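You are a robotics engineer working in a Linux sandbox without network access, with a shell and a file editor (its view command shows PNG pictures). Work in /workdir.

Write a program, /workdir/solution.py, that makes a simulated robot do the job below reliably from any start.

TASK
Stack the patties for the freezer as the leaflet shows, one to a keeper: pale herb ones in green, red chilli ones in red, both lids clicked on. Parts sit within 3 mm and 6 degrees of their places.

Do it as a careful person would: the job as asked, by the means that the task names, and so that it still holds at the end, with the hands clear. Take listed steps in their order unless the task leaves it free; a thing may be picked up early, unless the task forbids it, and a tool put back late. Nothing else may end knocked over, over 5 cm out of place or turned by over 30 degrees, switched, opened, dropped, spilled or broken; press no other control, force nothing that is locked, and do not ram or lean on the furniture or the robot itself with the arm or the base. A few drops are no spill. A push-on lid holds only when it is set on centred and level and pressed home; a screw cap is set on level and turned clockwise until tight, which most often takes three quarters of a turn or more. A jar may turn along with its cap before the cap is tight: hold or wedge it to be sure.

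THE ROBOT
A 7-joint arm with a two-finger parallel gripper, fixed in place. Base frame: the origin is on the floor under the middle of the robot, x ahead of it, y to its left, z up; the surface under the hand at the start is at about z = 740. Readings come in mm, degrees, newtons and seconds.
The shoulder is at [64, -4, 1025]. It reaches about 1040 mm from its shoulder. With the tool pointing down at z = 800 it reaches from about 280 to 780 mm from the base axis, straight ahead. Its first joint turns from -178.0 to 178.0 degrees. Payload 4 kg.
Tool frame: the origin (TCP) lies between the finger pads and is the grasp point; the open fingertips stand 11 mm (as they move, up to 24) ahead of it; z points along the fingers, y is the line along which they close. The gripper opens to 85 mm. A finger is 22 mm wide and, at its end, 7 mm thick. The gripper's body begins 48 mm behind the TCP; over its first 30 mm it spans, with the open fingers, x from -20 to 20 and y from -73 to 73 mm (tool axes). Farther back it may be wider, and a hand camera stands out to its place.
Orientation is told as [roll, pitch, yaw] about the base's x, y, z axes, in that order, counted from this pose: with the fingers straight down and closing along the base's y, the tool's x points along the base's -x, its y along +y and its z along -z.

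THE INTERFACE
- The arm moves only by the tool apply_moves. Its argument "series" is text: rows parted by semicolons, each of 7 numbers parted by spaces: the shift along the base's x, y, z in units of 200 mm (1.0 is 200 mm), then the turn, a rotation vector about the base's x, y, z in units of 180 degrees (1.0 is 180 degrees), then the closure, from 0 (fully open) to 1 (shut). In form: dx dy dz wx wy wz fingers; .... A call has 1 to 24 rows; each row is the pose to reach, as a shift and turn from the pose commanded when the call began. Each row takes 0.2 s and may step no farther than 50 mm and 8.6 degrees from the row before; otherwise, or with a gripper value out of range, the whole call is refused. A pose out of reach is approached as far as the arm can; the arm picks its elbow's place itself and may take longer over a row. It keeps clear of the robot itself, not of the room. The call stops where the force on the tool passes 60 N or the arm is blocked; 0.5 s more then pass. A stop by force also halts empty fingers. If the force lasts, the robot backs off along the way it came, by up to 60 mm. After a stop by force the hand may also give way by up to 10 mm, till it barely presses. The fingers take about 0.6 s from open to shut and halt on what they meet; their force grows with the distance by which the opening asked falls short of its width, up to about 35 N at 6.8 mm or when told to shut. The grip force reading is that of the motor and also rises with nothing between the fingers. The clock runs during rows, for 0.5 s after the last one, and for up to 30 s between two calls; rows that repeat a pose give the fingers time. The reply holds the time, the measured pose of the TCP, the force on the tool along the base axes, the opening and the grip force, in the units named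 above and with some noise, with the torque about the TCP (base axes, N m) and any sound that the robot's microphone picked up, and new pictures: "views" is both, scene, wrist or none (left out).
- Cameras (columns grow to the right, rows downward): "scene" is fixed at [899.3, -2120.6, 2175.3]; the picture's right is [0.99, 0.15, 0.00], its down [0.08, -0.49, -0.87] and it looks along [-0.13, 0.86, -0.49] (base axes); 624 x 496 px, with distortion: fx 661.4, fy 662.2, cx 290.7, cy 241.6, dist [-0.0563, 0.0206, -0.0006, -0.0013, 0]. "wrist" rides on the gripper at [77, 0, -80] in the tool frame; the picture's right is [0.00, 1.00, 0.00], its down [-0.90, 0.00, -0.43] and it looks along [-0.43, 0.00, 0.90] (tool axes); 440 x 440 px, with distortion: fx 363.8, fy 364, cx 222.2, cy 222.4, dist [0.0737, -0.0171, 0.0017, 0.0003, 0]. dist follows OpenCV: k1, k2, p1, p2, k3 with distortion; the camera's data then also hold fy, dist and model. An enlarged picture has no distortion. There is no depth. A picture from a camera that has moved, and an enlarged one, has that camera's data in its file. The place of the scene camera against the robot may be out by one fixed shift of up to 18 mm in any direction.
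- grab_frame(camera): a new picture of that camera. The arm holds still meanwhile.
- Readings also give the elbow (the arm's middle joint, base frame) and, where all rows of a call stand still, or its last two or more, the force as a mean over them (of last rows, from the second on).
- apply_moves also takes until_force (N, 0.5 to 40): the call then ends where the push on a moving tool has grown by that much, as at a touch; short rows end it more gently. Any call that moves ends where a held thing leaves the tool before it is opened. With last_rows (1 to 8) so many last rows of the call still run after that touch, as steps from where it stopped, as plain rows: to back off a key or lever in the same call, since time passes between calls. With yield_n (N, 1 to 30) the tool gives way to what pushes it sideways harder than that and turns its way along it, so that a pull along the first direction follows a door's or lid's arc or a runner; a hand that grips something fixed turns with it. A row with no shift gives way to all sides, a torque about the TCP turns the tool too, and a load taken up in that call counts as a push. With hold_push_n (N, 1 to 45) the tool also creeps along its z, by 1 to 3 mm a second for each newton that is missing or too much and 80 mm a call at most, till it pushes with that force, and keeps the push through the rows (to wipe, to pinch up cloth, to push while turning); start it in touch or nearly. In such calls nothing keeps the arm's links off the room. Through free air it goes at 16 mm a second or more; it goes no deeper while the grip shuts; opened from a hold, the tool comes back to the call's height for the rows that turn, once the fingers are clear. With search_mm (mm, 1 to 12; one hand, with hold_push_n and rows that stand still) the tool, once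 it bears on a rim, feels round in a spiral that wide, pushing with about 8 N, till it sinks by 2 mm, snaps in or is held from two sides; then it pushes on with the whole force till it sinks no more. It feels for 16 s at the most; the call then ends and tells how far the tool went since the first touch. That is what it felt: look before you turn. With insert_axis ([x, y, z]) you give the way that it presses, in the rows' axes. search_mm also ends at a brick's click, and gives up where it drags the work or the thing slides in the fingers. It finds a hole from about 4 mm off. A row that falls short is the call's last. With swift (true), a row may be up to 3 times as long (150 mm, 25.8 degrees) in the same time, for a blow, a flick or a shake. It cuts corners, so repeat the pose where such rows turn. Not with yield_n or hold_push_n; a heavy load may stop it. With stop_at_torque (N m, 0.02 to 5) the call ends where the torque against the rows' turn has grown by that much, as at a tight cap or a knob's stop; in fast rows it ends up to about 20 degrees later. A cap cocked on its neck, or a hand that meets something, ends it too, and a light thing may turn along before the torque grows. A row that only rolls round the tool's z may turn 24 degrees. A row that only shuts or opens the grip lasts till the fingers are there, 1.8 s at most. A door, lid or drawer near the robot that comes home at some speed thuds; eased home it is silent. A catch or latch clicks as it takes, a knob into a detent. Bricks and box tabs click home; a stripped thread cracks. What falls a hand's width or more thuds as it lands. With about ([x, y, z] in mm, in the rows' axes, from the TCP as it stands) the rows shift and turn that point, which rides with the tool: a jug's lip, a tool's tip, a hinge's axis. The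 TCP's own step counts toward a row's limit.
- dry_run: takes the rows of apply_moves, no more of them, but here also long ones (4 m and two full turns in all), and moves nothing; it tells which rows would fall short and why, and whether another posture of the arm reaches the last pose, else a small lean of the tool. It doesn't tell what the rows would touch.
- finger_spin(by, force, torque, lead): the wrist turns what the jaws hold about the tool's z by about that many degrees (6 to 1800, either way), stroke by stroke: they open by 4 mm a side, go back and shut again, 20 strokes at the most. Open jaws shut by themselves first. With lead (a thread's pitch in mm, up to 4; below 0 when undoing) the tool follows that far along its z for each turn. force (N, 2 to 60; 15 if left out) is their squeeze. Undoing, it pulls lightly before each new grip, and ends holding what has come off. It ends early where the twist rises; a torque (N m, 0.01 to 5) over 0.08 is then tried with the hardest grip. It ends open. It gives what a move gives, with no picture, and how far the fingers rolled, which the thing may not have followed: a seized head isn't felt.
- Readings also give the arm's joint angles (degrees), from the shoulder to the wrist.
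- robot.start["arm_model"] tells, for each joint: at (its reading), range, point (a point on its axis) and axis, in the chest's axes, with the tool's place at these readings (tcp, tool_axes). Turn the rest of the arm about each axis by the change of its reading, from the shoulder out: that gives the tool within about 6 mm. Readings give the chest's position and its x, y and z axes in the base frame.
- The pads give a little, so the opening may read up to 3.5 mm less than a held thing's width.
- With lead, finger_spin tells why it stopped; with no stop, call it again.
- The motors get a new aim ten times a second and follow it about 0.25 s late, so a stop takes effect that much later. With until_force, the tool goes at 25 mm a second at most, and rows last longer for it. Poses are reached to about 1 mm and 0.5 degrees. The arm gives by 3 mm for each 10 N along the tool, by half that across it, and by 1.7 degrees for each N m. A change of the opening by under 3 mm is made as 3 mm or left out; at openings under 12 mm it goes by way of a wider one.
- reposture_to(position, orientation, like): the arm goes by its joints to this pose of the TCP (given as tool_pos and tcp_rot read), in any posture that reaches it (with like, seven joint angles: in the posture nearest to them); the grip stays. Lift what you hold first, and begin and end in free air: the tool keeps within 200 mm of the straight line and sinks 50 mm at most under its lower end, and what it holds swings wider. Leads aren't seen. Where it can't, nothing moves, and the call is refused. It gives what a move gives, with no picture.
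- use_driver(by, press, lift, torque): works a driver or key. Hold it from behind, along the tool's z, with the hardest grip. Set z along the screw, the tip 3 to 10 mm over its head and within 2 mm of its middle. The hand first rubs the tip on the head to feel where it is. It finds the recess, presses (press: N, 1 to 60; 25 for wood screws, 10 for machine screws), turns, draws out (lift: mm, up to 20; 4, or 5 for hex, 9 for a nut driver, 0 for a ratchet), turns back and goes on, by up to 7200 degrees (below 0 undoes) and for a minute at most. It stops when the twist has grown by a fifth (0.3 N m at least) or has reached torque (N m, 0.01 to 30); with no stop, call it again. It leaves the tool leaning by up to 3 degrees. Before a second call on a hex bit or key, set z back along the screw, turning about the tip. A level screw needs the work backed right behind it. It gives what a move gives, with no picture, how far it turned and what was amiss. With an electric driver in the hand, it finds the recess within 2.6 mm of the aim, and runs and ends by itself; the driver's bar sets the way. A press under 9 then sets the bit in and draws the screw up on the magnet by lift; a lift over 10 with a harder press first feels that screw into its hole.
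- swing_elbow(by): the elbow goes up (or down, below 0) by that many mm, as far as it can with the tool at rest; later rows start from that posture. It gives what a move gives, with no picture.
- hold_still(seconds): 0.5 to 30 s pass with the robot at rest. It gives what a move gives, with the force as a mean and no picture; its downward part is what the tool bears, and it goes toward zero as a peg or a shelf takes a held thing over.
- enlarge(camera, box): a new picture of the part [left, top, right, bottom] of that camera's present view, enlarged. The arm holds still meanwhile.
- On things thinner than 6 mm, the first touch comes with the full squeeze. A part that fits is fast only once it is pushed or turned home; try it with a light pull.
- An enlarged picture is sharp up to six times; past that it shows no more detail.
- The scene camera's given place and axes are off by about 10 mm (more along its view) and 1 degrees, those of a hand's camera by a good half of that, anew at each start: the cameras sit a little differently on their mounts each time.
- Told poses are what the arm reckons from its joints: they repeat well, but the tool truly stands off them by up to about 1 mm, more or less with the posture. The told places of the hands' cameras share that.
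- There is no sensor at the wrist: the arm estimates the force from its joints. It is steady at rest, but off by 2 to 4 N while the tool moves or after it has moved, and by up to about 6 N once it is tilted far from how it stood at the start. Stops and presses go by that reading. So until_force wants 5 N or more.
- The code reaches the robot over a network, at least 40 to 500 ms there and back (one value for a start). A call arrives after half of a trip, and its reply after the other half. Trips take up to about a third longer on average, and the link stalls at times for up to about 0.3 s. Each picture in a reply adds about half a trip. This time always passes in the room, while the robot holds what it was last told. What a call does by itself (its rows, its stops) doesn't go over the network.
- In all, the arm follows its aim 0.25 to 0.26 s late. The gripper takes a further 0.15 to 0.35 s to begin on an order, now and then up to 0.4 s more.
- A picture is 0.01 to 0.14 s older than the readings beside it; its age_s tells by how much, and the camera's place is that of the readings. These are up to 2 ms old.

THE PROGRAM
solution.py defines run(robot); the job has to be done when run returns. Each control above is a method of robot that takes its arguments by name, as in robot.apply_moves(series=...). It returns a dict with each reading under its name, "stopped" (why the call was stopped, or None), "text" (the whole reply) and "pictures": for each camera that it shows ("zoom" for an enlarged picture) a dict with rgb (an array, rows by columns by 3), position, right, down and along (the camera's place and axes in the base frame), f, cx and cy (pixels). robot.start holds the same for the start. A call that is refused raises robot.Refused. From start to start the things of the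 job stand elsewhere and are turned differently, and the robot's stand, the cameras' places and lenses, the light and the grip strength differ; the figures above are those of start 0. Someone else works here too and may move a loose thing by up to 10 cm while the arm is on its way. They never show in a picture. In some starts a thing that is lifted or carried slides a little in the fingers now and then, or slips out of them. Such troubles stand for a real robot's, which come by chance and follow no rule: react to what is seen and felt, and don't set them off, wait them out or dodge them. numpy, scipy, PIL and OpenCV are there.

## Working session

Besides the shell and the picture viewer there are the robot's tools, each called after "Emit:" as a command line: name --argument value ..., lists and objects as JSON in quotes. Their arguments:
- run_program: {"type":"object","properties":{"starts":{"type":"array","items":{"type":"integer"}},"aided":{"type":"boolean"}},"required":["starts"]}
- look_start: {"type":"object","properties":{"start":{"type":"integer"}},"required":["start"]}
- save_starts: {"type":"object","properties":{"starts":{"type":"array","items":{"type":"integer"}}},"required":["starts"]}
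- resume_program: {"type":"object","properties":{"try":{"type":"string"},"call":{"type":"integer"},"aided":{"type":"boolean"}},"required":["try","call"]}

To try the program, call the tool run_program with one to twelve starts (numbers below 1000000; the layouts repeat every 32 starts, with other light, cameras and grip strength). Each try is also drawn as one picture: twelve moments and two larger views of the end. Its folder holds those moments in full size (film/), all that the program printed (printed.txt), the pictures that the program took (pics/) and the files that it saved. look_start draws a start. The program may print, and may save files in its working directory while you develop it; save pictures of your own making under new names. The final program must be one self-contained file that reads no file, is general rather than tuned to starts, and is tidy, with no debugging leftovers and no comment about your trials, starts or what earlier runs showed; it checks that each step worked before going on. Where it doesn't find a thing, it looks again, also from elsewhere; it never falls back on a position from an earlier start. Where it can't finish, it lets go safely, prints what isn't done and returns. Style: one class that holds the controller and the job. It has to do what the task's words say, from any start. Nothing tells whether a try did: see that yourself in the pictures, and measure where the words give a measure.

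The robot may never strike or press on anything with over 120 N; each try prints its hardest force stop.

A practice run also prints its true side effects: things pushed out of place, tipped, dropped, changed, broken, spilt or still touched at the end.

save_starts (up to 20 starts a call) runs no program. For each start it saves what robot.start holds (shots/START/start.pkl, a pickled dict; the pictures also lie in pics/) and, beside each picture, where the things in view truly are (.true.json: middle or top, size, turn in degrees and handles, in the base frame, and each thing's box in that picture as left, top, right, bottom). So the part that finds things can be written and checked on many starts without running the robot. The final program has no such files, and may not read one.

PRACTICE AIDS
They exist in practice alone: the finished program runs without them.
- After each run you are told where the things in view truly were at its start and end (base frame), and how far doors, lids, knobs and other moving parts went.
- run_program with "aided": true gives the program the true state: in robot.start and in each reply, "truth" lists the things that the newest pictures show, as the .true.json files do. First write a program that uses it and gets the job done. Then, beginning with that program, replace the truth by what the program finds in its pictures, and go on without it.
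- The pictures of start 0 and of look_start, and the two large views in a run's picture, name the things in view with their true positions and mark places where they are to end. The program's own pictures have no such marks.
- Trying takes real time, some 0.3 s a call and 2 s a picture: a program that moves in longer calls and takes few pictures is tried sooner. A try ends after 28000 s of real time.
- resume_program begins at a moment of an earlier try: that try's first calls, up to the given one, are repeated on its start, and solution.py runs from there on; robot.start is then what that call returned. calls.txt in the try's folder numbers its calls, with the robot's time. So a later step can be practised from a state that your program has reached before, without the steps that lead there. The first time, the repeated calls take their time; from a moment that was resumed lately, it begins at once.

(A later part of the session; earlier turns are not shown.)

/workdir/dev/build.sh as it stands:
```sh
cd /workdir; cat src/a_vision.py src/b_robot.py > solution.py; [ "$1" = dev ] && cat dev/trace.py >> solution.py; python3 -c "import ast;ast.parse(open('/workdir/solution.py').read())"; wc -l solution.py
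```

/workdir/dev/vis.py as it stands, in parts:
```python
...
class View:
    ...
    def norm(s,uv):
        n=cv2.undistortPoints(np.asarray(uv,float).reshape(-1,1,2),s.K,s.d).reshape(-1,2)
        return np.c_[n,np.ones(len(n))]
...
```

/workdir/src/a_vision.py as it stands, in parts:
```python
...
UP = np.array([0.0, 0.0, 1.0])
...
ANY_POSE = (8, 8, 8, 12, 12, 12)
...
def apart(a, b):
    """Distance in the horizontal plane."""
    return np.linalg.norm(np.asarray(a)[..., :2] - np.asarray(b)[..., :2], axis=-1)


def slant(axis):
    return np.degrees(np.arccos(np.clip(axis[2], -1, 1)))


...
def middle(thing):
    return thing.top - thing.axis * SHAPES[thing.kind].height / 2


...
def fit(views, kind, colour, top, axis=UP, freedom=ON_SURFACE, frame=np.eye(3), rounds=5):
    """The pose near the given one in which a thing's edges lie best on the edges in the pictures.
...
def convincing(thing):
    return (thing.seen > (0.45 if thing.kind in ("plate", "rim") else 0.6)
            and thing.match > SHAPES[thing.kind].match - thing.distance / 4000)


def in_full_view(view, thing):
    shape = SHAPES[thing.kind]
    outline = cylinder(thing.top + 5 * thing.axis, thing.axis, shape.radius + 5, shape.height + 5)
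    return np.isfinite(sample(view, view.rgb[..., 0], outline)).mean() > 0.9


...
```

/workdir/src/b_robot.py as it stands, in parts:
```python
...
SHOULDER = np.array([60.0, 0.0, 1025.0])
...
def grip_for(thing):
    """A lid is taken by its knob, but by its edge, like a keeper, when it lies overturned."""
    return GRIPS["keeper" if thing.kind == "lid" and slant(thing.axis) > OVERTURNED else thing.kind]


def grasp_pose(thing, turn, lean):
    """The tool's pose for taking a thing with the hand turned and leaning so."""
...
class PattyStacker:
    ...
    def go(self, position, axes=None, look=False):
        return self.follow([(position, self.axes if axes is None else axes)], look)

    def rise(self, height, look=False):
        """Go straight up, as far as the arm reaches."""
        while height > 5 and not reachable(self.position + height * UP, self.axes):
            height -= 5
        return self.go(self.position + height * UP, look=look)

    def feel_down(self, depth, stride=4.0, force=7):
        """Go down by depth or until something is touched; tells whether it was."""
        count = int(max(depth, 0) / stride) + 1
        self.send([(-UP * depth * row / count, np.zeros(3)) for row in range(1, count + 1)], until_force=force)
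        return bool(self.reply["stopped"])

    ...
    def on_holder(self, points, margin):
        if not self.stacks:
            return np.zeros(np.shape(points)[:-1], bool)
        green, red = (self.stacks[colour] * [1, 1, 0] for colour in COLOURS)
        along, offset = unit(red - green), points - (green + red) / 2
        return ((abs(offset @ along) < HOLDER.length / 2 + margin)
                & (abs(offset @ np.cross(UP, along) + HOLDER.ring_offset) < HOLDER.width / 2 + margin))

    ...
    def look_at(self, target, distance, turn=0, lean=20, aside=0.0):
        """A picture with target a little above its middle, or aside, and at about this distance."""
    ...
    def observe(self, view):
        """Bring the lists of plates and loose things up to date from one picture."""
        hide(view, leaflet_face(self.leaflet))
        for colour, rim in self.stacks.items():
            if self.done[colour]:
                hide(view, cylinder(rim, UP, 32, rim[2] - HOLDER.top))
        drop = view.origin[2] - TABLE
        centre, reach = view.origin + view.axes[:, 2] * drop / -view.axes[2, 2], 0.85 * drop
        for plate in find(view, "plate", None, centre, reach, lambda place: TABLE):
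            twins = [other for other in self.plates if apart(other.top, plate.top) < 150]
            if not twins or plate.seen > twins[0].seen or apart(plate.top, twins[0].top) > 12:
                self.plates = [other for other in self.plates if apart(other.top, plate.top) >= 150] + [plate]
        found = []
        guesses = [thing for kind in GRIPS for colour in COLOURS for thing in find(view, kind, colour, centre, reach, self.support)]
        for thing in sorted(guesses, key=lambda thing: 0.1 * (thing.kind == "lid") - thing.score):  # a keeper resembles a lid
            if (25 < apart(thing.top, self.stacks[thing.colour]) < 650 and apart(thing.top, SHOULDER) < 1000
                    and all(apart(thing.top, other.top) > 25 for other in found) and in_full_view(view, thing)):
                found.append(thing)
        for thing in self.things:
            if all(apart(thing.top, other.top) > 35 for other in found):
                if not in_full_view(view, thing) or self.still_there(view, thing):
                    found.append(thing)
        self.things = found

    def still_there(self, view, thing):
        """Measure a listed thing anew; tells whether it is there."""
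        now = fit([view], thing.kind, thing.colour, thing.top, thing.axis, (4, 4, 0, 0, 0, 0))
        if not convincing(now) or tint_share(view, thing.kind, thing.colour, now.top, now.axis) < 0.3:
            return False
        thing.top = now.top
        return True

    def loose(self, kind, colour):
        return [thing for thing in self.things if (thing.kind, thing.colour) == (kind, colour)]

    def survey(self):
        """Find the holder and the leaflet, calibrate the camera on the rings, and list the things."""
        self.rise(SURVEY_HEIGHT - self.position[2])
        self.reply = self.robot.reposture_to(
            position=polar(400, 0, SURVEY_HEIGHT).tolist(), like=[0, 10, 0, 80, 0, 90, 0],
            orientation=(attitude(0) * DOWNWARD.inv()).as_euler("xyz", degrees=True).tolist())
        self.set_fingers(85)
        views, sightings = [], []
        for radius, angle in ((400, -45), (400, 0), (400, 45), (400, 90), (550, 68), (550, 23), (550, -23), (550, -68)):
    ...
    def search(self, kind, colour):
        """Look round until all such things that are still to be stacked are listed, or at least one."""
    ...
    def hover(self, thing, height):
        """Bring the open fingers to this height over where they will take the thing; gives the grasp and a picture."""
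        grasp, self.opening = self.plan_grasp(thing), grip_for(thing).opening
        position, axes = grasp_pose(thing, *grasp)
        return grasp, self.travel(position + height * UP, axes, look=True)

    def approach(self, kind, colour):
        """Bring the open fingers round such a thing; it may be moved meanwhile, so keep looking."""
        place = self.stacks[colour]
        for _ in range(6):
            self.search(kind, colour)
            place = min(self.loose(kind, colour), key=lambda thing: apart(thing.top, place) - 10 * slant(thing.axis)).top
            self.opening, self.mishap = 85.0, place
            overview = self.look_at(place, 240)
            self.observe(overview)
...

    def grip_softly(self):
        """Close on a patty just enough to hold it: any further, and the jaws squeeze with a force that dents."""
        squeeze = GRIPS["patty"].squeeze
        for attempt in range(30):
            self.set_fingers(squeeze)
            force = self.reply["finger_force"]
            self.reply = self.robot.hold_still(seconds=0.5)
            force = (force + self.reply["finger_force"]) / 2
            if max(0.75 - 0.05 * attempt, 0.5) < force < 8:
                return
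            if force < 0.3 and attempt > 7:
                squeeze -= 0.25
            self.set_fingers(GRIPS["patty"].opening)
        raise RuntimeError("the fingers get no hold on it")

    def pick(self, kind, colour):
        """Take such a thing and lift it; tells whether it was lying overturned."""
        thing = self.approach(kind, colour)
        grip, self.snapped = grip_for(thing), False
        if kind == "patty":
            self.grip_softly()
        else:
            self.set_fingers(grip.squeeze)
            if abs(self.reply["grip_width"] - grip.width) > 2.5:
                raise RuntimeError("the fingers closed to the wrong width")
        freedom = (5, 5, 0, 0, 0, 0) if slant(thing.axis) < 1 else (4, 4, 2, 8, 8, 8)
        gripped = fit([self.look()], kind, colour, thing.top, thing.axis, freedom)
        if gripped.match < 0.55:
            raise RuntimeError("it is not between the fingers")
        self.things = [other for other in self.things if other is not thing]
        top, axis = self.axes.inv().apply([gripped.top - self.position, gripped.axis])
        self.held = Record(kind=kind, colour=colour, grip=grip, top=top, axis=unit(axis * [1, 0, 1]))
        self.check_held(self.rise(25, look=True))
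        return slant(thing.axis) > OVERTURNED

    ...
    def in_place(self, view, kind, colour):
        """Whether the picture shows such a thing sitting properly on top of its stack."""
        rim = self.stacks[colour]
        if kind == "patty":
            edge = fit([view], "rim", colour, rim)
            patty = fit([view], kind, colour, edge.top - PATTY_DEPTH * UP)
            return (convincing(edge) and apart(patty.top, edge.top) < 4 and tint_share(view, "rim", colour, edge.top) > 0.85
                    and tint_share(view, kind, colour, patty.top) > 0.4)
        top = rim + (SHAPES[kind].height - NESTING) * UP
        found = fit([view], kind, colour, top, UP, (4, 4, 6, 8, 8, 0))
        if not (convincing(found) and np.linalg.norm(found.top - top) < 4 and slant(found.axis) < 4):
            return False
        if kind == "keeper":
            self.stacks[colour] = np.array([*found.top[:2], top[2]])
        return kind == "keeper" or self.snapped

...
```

```bash
cd /workdir && python3 - <<'EOF'
a=open('src/a_vision.py').read(); b=open('src/b_robot.py').read()
def sub(s,x,y):
    assert s.count(x)==1,(s.count(x),x); return s.replace(x,y)
b=sub(b,'''        found = fit([view], kind, colour, top, UP, (4, 4, 6, 8, 8, 0))
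        if not (convincing(found) and np.linalg.norm(found.top - top) < 4 and slant(found.axis) < 4):
            return False
''','''        found, askew = (fit([view], kind, colour, top, UP, freedom) for freedom in ((2.5, 2.5, 1.5, 0, 0, 0), (4, 4, 6, 8, 8, 0)))
        if not convincing(found) or askew.score > 1.2 * found.score:
            return False
''')
b=sub(b,'''            if (25 < apart(thing.top, self.stacks[thing.colour]) < 650 and apart(thing.top, SHOULDER) < 1000
                    and all(apart(thing.top, other.top) > 25 for other in found) and in_full_view(view, thing)):
''','''            if (apart(thing.top, self.stacks[thing.colour]) < 650 and not self.on_holder(thing.top, 10)
                    and all(apart(thing.top, other.top) > 25 for other in found) and in_full_view(view, thing)):
''')
old=b[b.index('    def approach(self, kind, colour):'):b.index('    def grip_softly')]
new='''    def descend_on(self, thing, overview):
        """Lower the open fingers round a thing; tells whether it was there and nothing was in their way."""
        grasp, view = self.hover(thing, 50)
        free = fit([view, overview], thing.kind, thing.colour, thing.top, thing.axis, ANY_POSE)
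        if not convincing(free):
            return False
        if abs(middle(free) - middle(thing))[2] > 3.5 or (thing.kind != "patty" and slant(free.axis) > 5):
            thing.top, thing.axis = free.top, free.axis
            grasp, view = self.hover(thing, 50)
        if not self.still_there(view, thing):
            return False
        position, axes = grasp_pose(thing, *grasp)
        height = 45 if slant(thing.axis) > 8 else grip_for(thing).depth + 8
        if self.still_there(self.go(position + height * UP, axes, look=True), thing):
            position, axes = grasp_pose(thing, *grasp)
            self.go(np.array([*position[:2], self.position[2]]), axes)
            if not self.feel_down(self.position[2] - position[2]):
                return True
        self.rise(50)
        return False

    def approach(self, kind, colour):
        """Bring the open fingers round such a thing; it may be moved meanwhile, so keep looking."""
        place = self.stacks[colour]
        for _ in range(6):
            self.search(kind, colour)
            thing = min(self.loose(kind, colour), key=lambda thing: apart(thing.top, place) - 10 * slant(thing.axis))
            self.opening, self.mishap, place = 85.0, thing.top, thing.top
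            overview = self.look_at(place, 240)
            self.observe(overview)
            thing = min(self.loose(kind, colour), key=lambda thing: apart(thing.top, place), default=None)
            if thing and apart(thing.top, place) < 60:
                if self.descend_on(thing, overview):
                    self.mishap = None
                    return thing
                self.forget(thing)
        raise RuntimeError("it could not be approached")

'''
b=sub(b,old,new)
b=sub(b,'''        self.things = [other for other in self.things if other is not thing]
''','''        self.forget(thing)
''')
b=sub(b,'''    def survey(self):''','''    def forget(self, thing):
        self.things = [other for other in self.things if other is not thing]

    def survey(self):''')
open('src/a_vision.py','w').write(a); open('src/b_robot.py','w').write(b)
EOF
sh dev/build.sh dev; cat > dev/sum.sh <<'EOF'
cd /workdir/runs; for d in $1_start*; do echo "== $d $(tail -1 $d/printed.txt)"; grep -h "not there\|search\|examine\|EVENT\|RAISED\|PRINT\|check_held (<>) -> True\|find_stacks\|stand_on\|centre_patty\|-> None$" $d/notes.txt | grep -v "heard: snap\|Both stacks" | cut -c1-${2:-200} | head -${3:-30}; done
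EOF
```

```text
1245 solution.py
```

Emit:
run_program --starts '[3,4,5,6,7,8,9,10]' --aided true

```text
start 3: the program ran to its end; ended at 579 s after 262 calls; force stops 0; side effects: none; picture: runs/027_start3/film.png
truly, at the start (base frame, mm): keeper holder middle [493.0, -50.0, 749.0], turned -90.0 degrees; green keeper middle [375.0, 11.0, 758.0], turned 151.0 degrees; herb patty middle [342.0, 155.0, 749.0], turned 176.0 degrees; green keeper middle [602.0, 39.0, 758.0], turned 3.0 degrees; herb patty middle [568.0, 379.0, 749.0], turned 85.0 degrees; green keeper middle [342.0, 313.0, 758.0], turned 151.0 degrees; herb patty middle [656.0, 237.0, 749.0], turned -156.0 degrees; red keeper middle [358.0, -189.0, 758.0], turned -126.0 degrees; red keeper middle [329.0, -291.0, 758.0], turned 94.0 degrees; chilli patty middle [597.0, -46.0, 749.0], turned -16.0 degrees; red keeper middle [382.0, -376.0, 758.0], turned 101.0 degrees; green lid middle [328.0, -81.0, 752.0], turned 98.0 degrees; red lid middle [613.0, -165.0, 752.0], turned 172.0 degrees; patty plate middle [530.0, 210.0, 747.0], turned 90.0 degrees
truly, at the end (base frame, mm): keeper holder middle [493.0, -50.0, 749.0], turned -90.0 degrees; green keeper middle [502.0, 6.0, 800.0], turned 150.0 degrees; green keeper middle [501.0, 5.0, 770.0], turned 17.0 degrees; green keeper middle [502.0, 6.0, 830.0], turned 104.0 degrees; red keeper middle [501.0, -105.0, 770.0], turned -107.0 degrees; red keeper middle [501.0, -106.0, 800.0], turned 128.0 degrees; red keeper middle [501.0, -106.0, 830.0], turned 136.0 degrees; green lid middle [502.0, 6.0, 854.0], turned 115.0 degrees; red lid middle [501.0, -106.0, 854.0], turned 175.0 degrees; patty plate middle [530.0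, -310.0, 747.0], turned 90.0 degrees; leaflet middle [798.0, -63.0, 873.0], turned -84.0 degrees; patty plate middle [530.0, 210.0, 747.0], turned 90.0 degrees
Both stacks are filled and closed.

start 4: the program ran to its end; ended at 592 s after 295 calls; force stops 0; side effects: none; picture: runs/027_start4/film.png
truly, at the start (base frame, mm): keeper holder middle [591.0, 236.0, 749.0], turned -37.0 degrees; green keeper middle [395.0, 257.0, 758.0], turned 134.0 degrees; herb patty middle [303.0, 534.0, 749.0], turned -57.0 degrees; green keeper middle [316.0, 320.0, 758.0], turned -107.0 degrees; herb patty middle [521.0, 500.0, 755.0], turned -82.0 degrees; green keeper middle [216.0, 484.0, 758.0], turned -65.0 degrees; herb patty middle [449.0, 410.0, 755.0], turned 46.0 degrees; red keeper middle [615.0, 49.0, 758.0], turned 135.0 degrees; chilli patty middle [775.0, 222.0, 749.0], turned 28.0 degrees; red keeper middle [675.0, -13.0, 758.0], turned -154.0 degrees; chilli patty middle [910.0, 162.0, 749.0], turned -172.0 degrees; red keeper middle [793.0, -120.0, 758.0], turned 114.0 degrees; chilli patty middle [635.0, 357.0, 749.0], turned -111.0 degrees; green lid middle [465.0, 180.0, 752.0], turned -179.0 degrees; red lid middle [537.0, 95.0, 752.0], turned 26.0 degrees; patty plate middle [482.0, 458.0, 747.0], turned 137.0 degrees
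truly, at the end (base frame, mm): keeper holder middle [591.0, 236.0, 749.0], turned -37.0 degrees; green keeper middle [552.0, 275.0, 770.0], turned 126.0 degrees; green keeper middle [553.0, 274.0, 830.0], turned -128.0 degrees; green keeper middle [552.0, 274.0, 800.0], turned -108.0 degrees; red keeper middle [640.0, 208.0, 770.0], turned 150.0 degrees; red keeper middle [641.0, 208.0, 800.0], turned -132.0 degrees; red keeper middle [641.0, 208.0, 830.0], turned 143.0 degrees; green lid middle [553.0, 274.0, 854.0], turned -157.0 degrees; red lid middle [641.0, 208.0, 854.0], turned 34.0 degrees; patty plate middle [823.0, 78.0, 747.0], turned 143.0 degrees; leaflet middle [840.0, 452.0, 873.0], turned -42.0 degrees; patty plate middle [482.0, 458.0, 747.0], turned 137.0 degrees
Both stacks are filled and closed.

start 5: the program ran to its end; ended at 586 s after 272 calls; force stops 0; side effects: none; picture: runs/027_start5/film.png
truly, at the start (base frame, mm): keeper holder middle [624.0, 305.0, 749.0], turned 135.0 degrees; green keeper middle [443.0, 341.0, 758.0], turned -142.0 degrees; herb patty middle [498.0, 525.0, 754.0], turned 131.0 degrees; green keeper middle [380.0, 277.0, 758.0], turned 53.0 degrees; herb patty middle [415.0, 634.0, 749.0], turned 29.0 degrees; green keeper middle [344.0, 374.0, 758.0], turned 114.0 degrees; herb patty middle [284.0, 561.0, 749.0], turned -143.0 degrees; chilli patty middle [797.0, 281.0, 749.0], turned 130.0 degrees; red keeper middle [909.0, -82.0, 758.0], turned -118.0 degrees; chilli patty middle [955.0, 26.0, 749.0], turned 58.0 degrees; red keeper middle [779.0, -43.0, 758.0], turned 143.0 degrees; chilli patty middle [710.0, 7.0, 749.0], turned 133.0 degrees; green lid middle [469.0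, 216.0, 752.0], turned 112.0 degrees; red lid middle [567.0, 153.0, 752.0], turned -131.0 degrees; patty plate middle [508.0, 502.0, 747.0], turned 137.0 degrees
truly, at the end (base frame, mm): keeper holder middle [624.0, 305.0, 749.0], turned 135.0 degrees; green keeper middle [659.0, 262.0, 770.0], turned -161.0 degrees; green keeper middle [659.0, 262.0, 800.0], turned 36.0 degrees; green keeper middle [660.0, 263.0, 830.0], turned 84.0 degrees; red keeper middle [581.0, 339.0, 770.0], turned -177.0 degrees; red keeper middle [582.0, 340.0, 830.0], turned -79.0 degrees; red keeper middle [581.0, 339.0, 800.0], turned -179.0 degrees; green lid middle [660.0, 263.0, 854.0], turned 108.0 degrees; red lid middle [582.0, 340.0, 854.0], turned -115.0 degrees; patty plate middle [508.0, 502.0, 747.0], turned 137.0 degrees; leaflet middle [831.0, 544.0, 873.0], turned -32.0 degrees; patty plate middle [841.0, 120.0, 747.0], turned 135.0 degrees
Both stacks are filled and closed.

start 6: the program ran to its end; ended at 636 s after 261 calls; force stops 0; side effects: none; picture: runs/027_start6/film.png
truly, at the start (base frame, mm): keeper holder middle [566.0, 326.0, 749.0], turned -46.0 degrees; green keeper middle [368.0, 314.0, 758.0], turned 138.0 degrees; herb patty middle [269.0, 654.0, 749.0], turned -128.0 degrees; green keeper middle [284.0, 349.0, 758.0], turned -140.0 degrees; herb patty middle [467.0, 510.0, 754.0], turned -155.0 degrees; green keeper middle [263.0, 491.0, 758.0], turned -37.0 degrees; herb patty middle [618.0, 448.0, 749.0], turned 137.0 degrees; red keeper middle [732.0, 254.0, 758.0], turned 37.0 degrees; red keeper middle [612.0, 108.0, 758.0], turned 69.0 degrees; chilli patty middle [875.0, 238.0, 749.0], turned 41.0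 degrees; red keeper middle [804.0, -116.0, 758.0], turned 71.0 degrees; chilli patty middle [708.0, -28.0, 749.0], turned -138.0 degrees; green lid middle [459.0, 266.0, 752.0], turned -169.0 degrees; red lid middle [663.0, 201.0, 752.0], turned 123.0 degrees; patty plate middle [424.0, 535.0, 747.0], turned 135.0 degrees
truly, at the end (base frame, mm): keeper holder middle [566.0, 326.0, 749.0], turned -46.0 degrees; green keeper middle [534.0, 371.0, 770.0], turned 131.0 degrees; green keeper middle [534.0, 372.0, 800.0], turned -159.0 degrees; green keeper middle [534.0, 372.0, 830.0], turned -62.0 degrees; red keeper middle [610.0, 292.0, 770.0], turned 44.0 degrees; red keeper middle [610.0, 293.0, 800.0], turned 87.0 degrees; red keeper middle [610.0, 292.0, 830.0], turned 107.0 degrees; green lid middle [534.0, 372.0, 854.0], turned -148.0 degrees; red lid middle [610.0, 292.0, 854.0], turned 166.0 degrees; leaflet middle [892.0, 449.0, 873.0], turned -50.0 degrees; patty plate middle [814.0, 122.0, 747.0], turned 135.0 degrees; patty plate middle [424.0, 535.0, 747.0], turned 135.0 degrees
Both stacks are filled and closed.

start 7: the program ran to its end; ended at 519 s after 272 calls; force stops 0; side effects: none; picture: runs/027_start7/film.png
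truly, at the start (base frame, mm): keeper holder middle [596.0, 242.0, 749.0], turned -45.0 degrees; green keeper middle [403.0, 262.0, 758.0], turned 135.0 degrees; herb patty middle [413.0, 424.0, 754.0], turned -179.0 degrees; green keeper middle [333.0, 321.0, 758.0], turned 127.0 degrees; herb patty middle [450.0, 512.0, 754.0], turned -175.0 degrees; green keeper middle [348.0, 191.0, 758.0], turned -62.0 degrees; herb patty middle [607.0, 385.0, 749.0], turned -157.0 degrees; red keeper middle [712.0, 296.0, 758.0], turned 172.0 degrees; red keeper middle [654.0, 8.0, 758.0], turned -122.0 degrees; chilli patty middle [912.0, -16.0, 749.0], turned 55.0 degrees; red keeper middle [702.0, -132.0, 758.0], turned -145.0 degrees; chilli patty middle [770.0, -85.0, 749.0], turned 149.0 degrees; green lid middle [490.0, 135.0, 752.0], turned 149.0 degrees; red lid middle [586.0, 90.0, 752.0], turned 45.0 degrees; patty plate middle [806.0, 85.0, 747.0], turned 135.0 degrees
truly, at the end (base frame, mm): keeper holder middle [596.0, 242.0, 749.0], turned -45.0 degrees; green keeper middle [563.0, 286.0, 770.0], turned 127.0 degrees; green keeper middle [563.0, 285.0, 800.0], turned 108.0 degrees; green keeper middle [563.0, 286.0, 830.0], turned -67.0 degrees; red keeper middle [640.0, 209.0, 770.0], turned 166.0 degrees; red keeper middle [641.0, 208.0, 800.0], turned -103.0 degrees; red keeper middle [641.0, 207.0, 830.0], turned -114.0 degrees; green lid middle [563.0, 286.0, 854.0], turned 161.0 degrees; red lid middle [641.0, 207.0, 854.0], turned 55.0 degrees; patty plate middle [806.0, 85.0, 747.0], turned 135.0 degrees; leaflet middle [824.0, 471.0, 873.0], turned -37.0 degrees; patty plate middle [422.0, 468.0, 747.0], turned 145.0 degrees
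Both stacks are filled and closed.

start 8: the program ran to its end; ended at 555 s after 265 calls; force stops 0; side effects: none; picture: runs/027_start8/film.png
truly, at the start (base frame, mm): keeper holder middle [593.0, 288.0, 749.0], turned -51.0 degrees; green keeper middle [378.0, 257.0, 758.0], turned 128.0 degrees; herb patty middle [391.0, 551.0, 754.0], turned 160.0 degrees; green keeper middle [328.0, 335.0, 758.0], turned -121.0 degrees; herb patty middle [548.0, 473.0, 749.0], turned -151.0 degrees; green keeper middle [203.0, 408.0, 758.0], turned -35.0 degrees; herb patty middle [257.0, 463.0, 749.0], turned 45.0 degrees; red keeper middle [627.0, 20.0, 758.0], turned 41.0 degrees; chilli patty middle [500.0, 76.0, 749.0], turned 168.0 degrees; red keeper middle [664.0, -111.0, 758.0], turned -42.0 degrees; chilli patty middle [919.0, 147.0, 749.0], turned 35.0 degrees; red keeper middle [715.0, -41.0, 758.0], turned 131.0 degrees; chilli patty middle [927.0, 38.0, 749.0], turned 99.0 degrees; green lid middle [475.0, 221.0, 752.0], turned 86.0 degrees; red lid middle [582.0, 131.0, 752.0], turned -133.0 degrees
truly, at the end (base frame, mm): keeper holder middle [593.0, 288.0, 749.0], turned -51.0 degrees; green keeper middle [564.0, 336.0, 770.0], turned 132.0 degrees; green keeper middle [565.0, 336.0, 800.0], turned -138.0 degrees; green keeper middle [566.0, 336.0, 830.0], turned -72.0 degrees; red keeper middle [634.0, 250.0, 770.0], turned 62.0 degrees; red keeper middle [636.0, 250.0, 830.0], turned -9.0 degrees; red keeper middle [635.0, 250.0, 800.0], turned 159.0 degrees; green lid middle [566.0, 336.0, 854.0], turned 91.0 degrees; red lid middle [636.0, 250.0, 854.0], turned -124.0 degrees; leaflet middle [834.0, 438.0, 873.0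], turned -47.0 degrees; patty plate middle [771.0, 120.0, 747.0], turned 135.0 degrees
Both stacks are filled and closed.

start 9: the program ran to its end; ended at 565 s after 279 calls; force stops 0; side effects: none; picture: runs/027_start9/film.png
truly, at the start (base frame, mm): keeper holder middle [458.0, 347.0, 749.0], turned -43.0 degrees; green keeper middle [567.0, 410.0, 758.0], turned 9.0 degrees; herb patty middle [322.0, 441.0, 749.0], turned -34.0 degrees; green keeper middle [507.0, 489.0, 758.0], turned 145.0 degrees; herb patty middle [324.0, 620.0, 754.0], turned 119.0 degrees; green keeper middle [314.0, 299.0, 758.0], turned -95.0 degrees; herb patty middle [109.0, 638.0, 749.0], turned 125.0 degrees; red keeper middle [403.0, 222.0, 758.0], turned 93.0 degrees; chilli patty middle [648.0, -15.0, 749.0], turned -103.0 degrees; red keeper middle [570.0, 119.0, 758.0], turned 137.0 degrees; chilli patty middle [825.0, 197.0, 749.0], turned 65.0 degrees; red keeper middle [467.0, 103.0, 758.0], turned 40.0 degrees; chilli patty middle [612.0, 214.0, 754.0], turned -118.0 degrees; green lid middle [146.0, 468.0, 752.0], turned -12.0 degrees; red lid middle [233.0, 403.0, 752.0], turned 171.0 degrees; patty plate middle [305.0, 588.0, 747.0], turned 141.0 degrees
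truly, at the end (base frame, mm): keeper holder middle [458.0, 347.0, 749.0], turned -43.0 degrees; green keeper middle [425.0, 390.0, 800.0], turned 16.0 degrees; green keeper middle [424.0, 390.0, 770.0], turned 146.0 degrees; green keeper middle [426.0, 390.0, 830.0], turned -96.0 degrees; red keeper middle [505.0, 315.0, 770.0], turned 96.0 degrees; red keeper middle [505.0, 316.0, 800.0], turned 160.0 degrees; red keeper middle [505.0, 316.0, 830.0], turned 61.0 degrees; green lid middle [426.0, 390.0, 854.0], turned -45.0 degrees; red lid middle [505.0, 316.0, 854.0], turned 139.0 degrees; patty plate middle [665.0, 226.0, 747.0], turned 135.0 degrees; leaflet middle [664.0, 616.0, 873.0], turned -49.0 degrees; patty plate middle [305.0, 588.0, 747.0], turned 141.0 degrees
Both stacks are filled and closed.

start 10: the program ran to its end; ended at 703 s after 281 calls; force stops 0; side effects: none; picture: runs/027_start10/film.png
truly, at the start (base frame, mm): keeper holder middle [469.0, -177.0, 749.0], turned -88.0 degrees; green keeper middle [385.0, -12.0, 758.0], turned 84.0 degrees; herb patty middle [371.0, 251.0, 749.0], turned 3.0 degrees; green keeper middle [328.0, 78.0, 758.0], turned -57.0 degrees; herb patty middle [611.0, 139.0, 756.0], turned -52.0 degrees; green keeper middle [294.0, -21.0, 758.0], turned 0.0 degrees; herb patty middle [592.0, -19.0, 749.0], turned -72.0 degrees; red keeper middle [331.0, -297.0, 758.0], turned 16.0 degrees; chilli patty middle [614.0, -125.0, 749.0], turned -93.0 degrees; red keeper middle [365.0, -398.0, 758.0], turned 73.0 degrees; chilli patty middle [468.0, -578.0, 749.0], turned 21.0 degrees; chilli patty middle [485.0, -417.0, 754.0], turned -63.0 degrees; green lid middle [333.0, -99.0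, 752.0], turned 86.0 degrees; red lid middle [320.0, -186.0, 752.0], turned -64.0 degrees; leaflet middle [814.0, -130.0, 873.0], turned -83.0 degrees; patty plate middle [521.0, -398.0, 747.0], turned 88.0 degrees
truly, at the end (base frame, mm): keeper holder middle [469.0, -177.0, 749.0], turned -88.0 degrees; green keeper middle [475.0, -122.0, 770.0], turned 70.0 degrees; green keeper middle [476.0, -122.0, 830.0], turned -90.0 degrees; green keeper middle [476.0, -122.0, 800.0], turned 22.0 degrees; red keeper middle [479.0, -232.0, 770.0], turned 34.0 degrees; red keeper middle [480.0, -232.0, 800.0], turned 96.0 degrees; red keeper middle [480.0, -231.0, 830.0], turned -6.0 degrees; green lid middle [476.0, -122.0, 854.0], turned 105.0 degrees; red lid middle [480.0, -231.0, 854.0], turned -57.0 degrees; patty plate middle [521.0, -398.0, 747.0], turned 88.0 degrees; leaflet middle [814.0, -130.0, 873.0], turned -83.0 degrees
Both stacks are filled and closed.
```

```bash
cd /workdir && sh dev/sum.sh 027
```

```text
== 027_start10 Both stacks are filled and closed.
 166 t  449 search ('keeper', 'green') calls 20 <green keeper [325.7, 78.5, 776.0] tilt0 m0.85 s1.00>
== 027_start3 Both stacks are filled and closed.
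== 027_start4 Both stacks are filled and closed.
  18 t   78 examine ([525.0, 241.8, 755.0],keeper,green) <green keeper [427.2, 253.3, 756.0] tilt108 m0.72 s0.99>err [15.1, -4.5, 3.5] tilt 108/0
  18 t   78 search ('keeper', 'green') calls 4 <green keeper [394.2, 256.9, 776.0] tilt0 m0.87 s1.00> <green keeper [315.8, 320.0, 776.0] tilt0 m0.99 s1.00> <green keeper [427.2, 253.3, 756.0] tilt108
 109 t  240 examine ([522.9, 238.0, 755.0],keeper,green) 
 113 t  259 examine ([185.7, 486.3, 755.0],keeper,green) <green keeper [216.2, 484.1, 746.0] tilt179 m0.87 s1.00>err [-0.1, 0.1, 6.0] tilt 179/0
 113 t  259 search ('keeper', 'green') calls 8 <green keeper [315.8, 319.2, 776.0] tilt0 m0.83 s1.00> <green keeper [216.2, 484.1, 746.0] tilt179 m0.87 s1.00>
== 027_start5 Both stacks are filled and closed.
  18 t   80 examine ([685.6, 289.8, 755.0],keeper,green) 
  19 t   86 search ('keeper', 'green') calls 5 <green keeper [442.6, 341.1, 776.0] tilt0 m0.86 s1.00> <green keeper [342.5, 374.1, 776.0] tilt0 m0.85 s1.00> <green keeper [378.8, 276.6, 776.0] tilt0 m
== 027_start6 Both stacks are filled and closed.
 155 t  394 check_held (<>) -> True w58.8 f16.7 err [0.4, -1.0, 0.5] tilt 0/0
== 027_start7 Both stacks are filled and closed.
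== 027_start8 Both stacks are filled and closed.
  17 t   74 search ('keeper', 'green') calls 1 <green keeper [326.9, 335.3, 776.0] tilt0 m0.90 s1.00> <green keeper [382.2, 181.5, 776.0] tilt0 m0.84 s1.00> <green keeper [202.8, 408.0, 776.0] tilt0 m
== 027_start9 Both stacks are filled and closed.
 256 t  528 search ('lid', 'red') calls 20 <red lid [233.1, 402.9, 764.0] tilt0 m0.88 s1.00>
```

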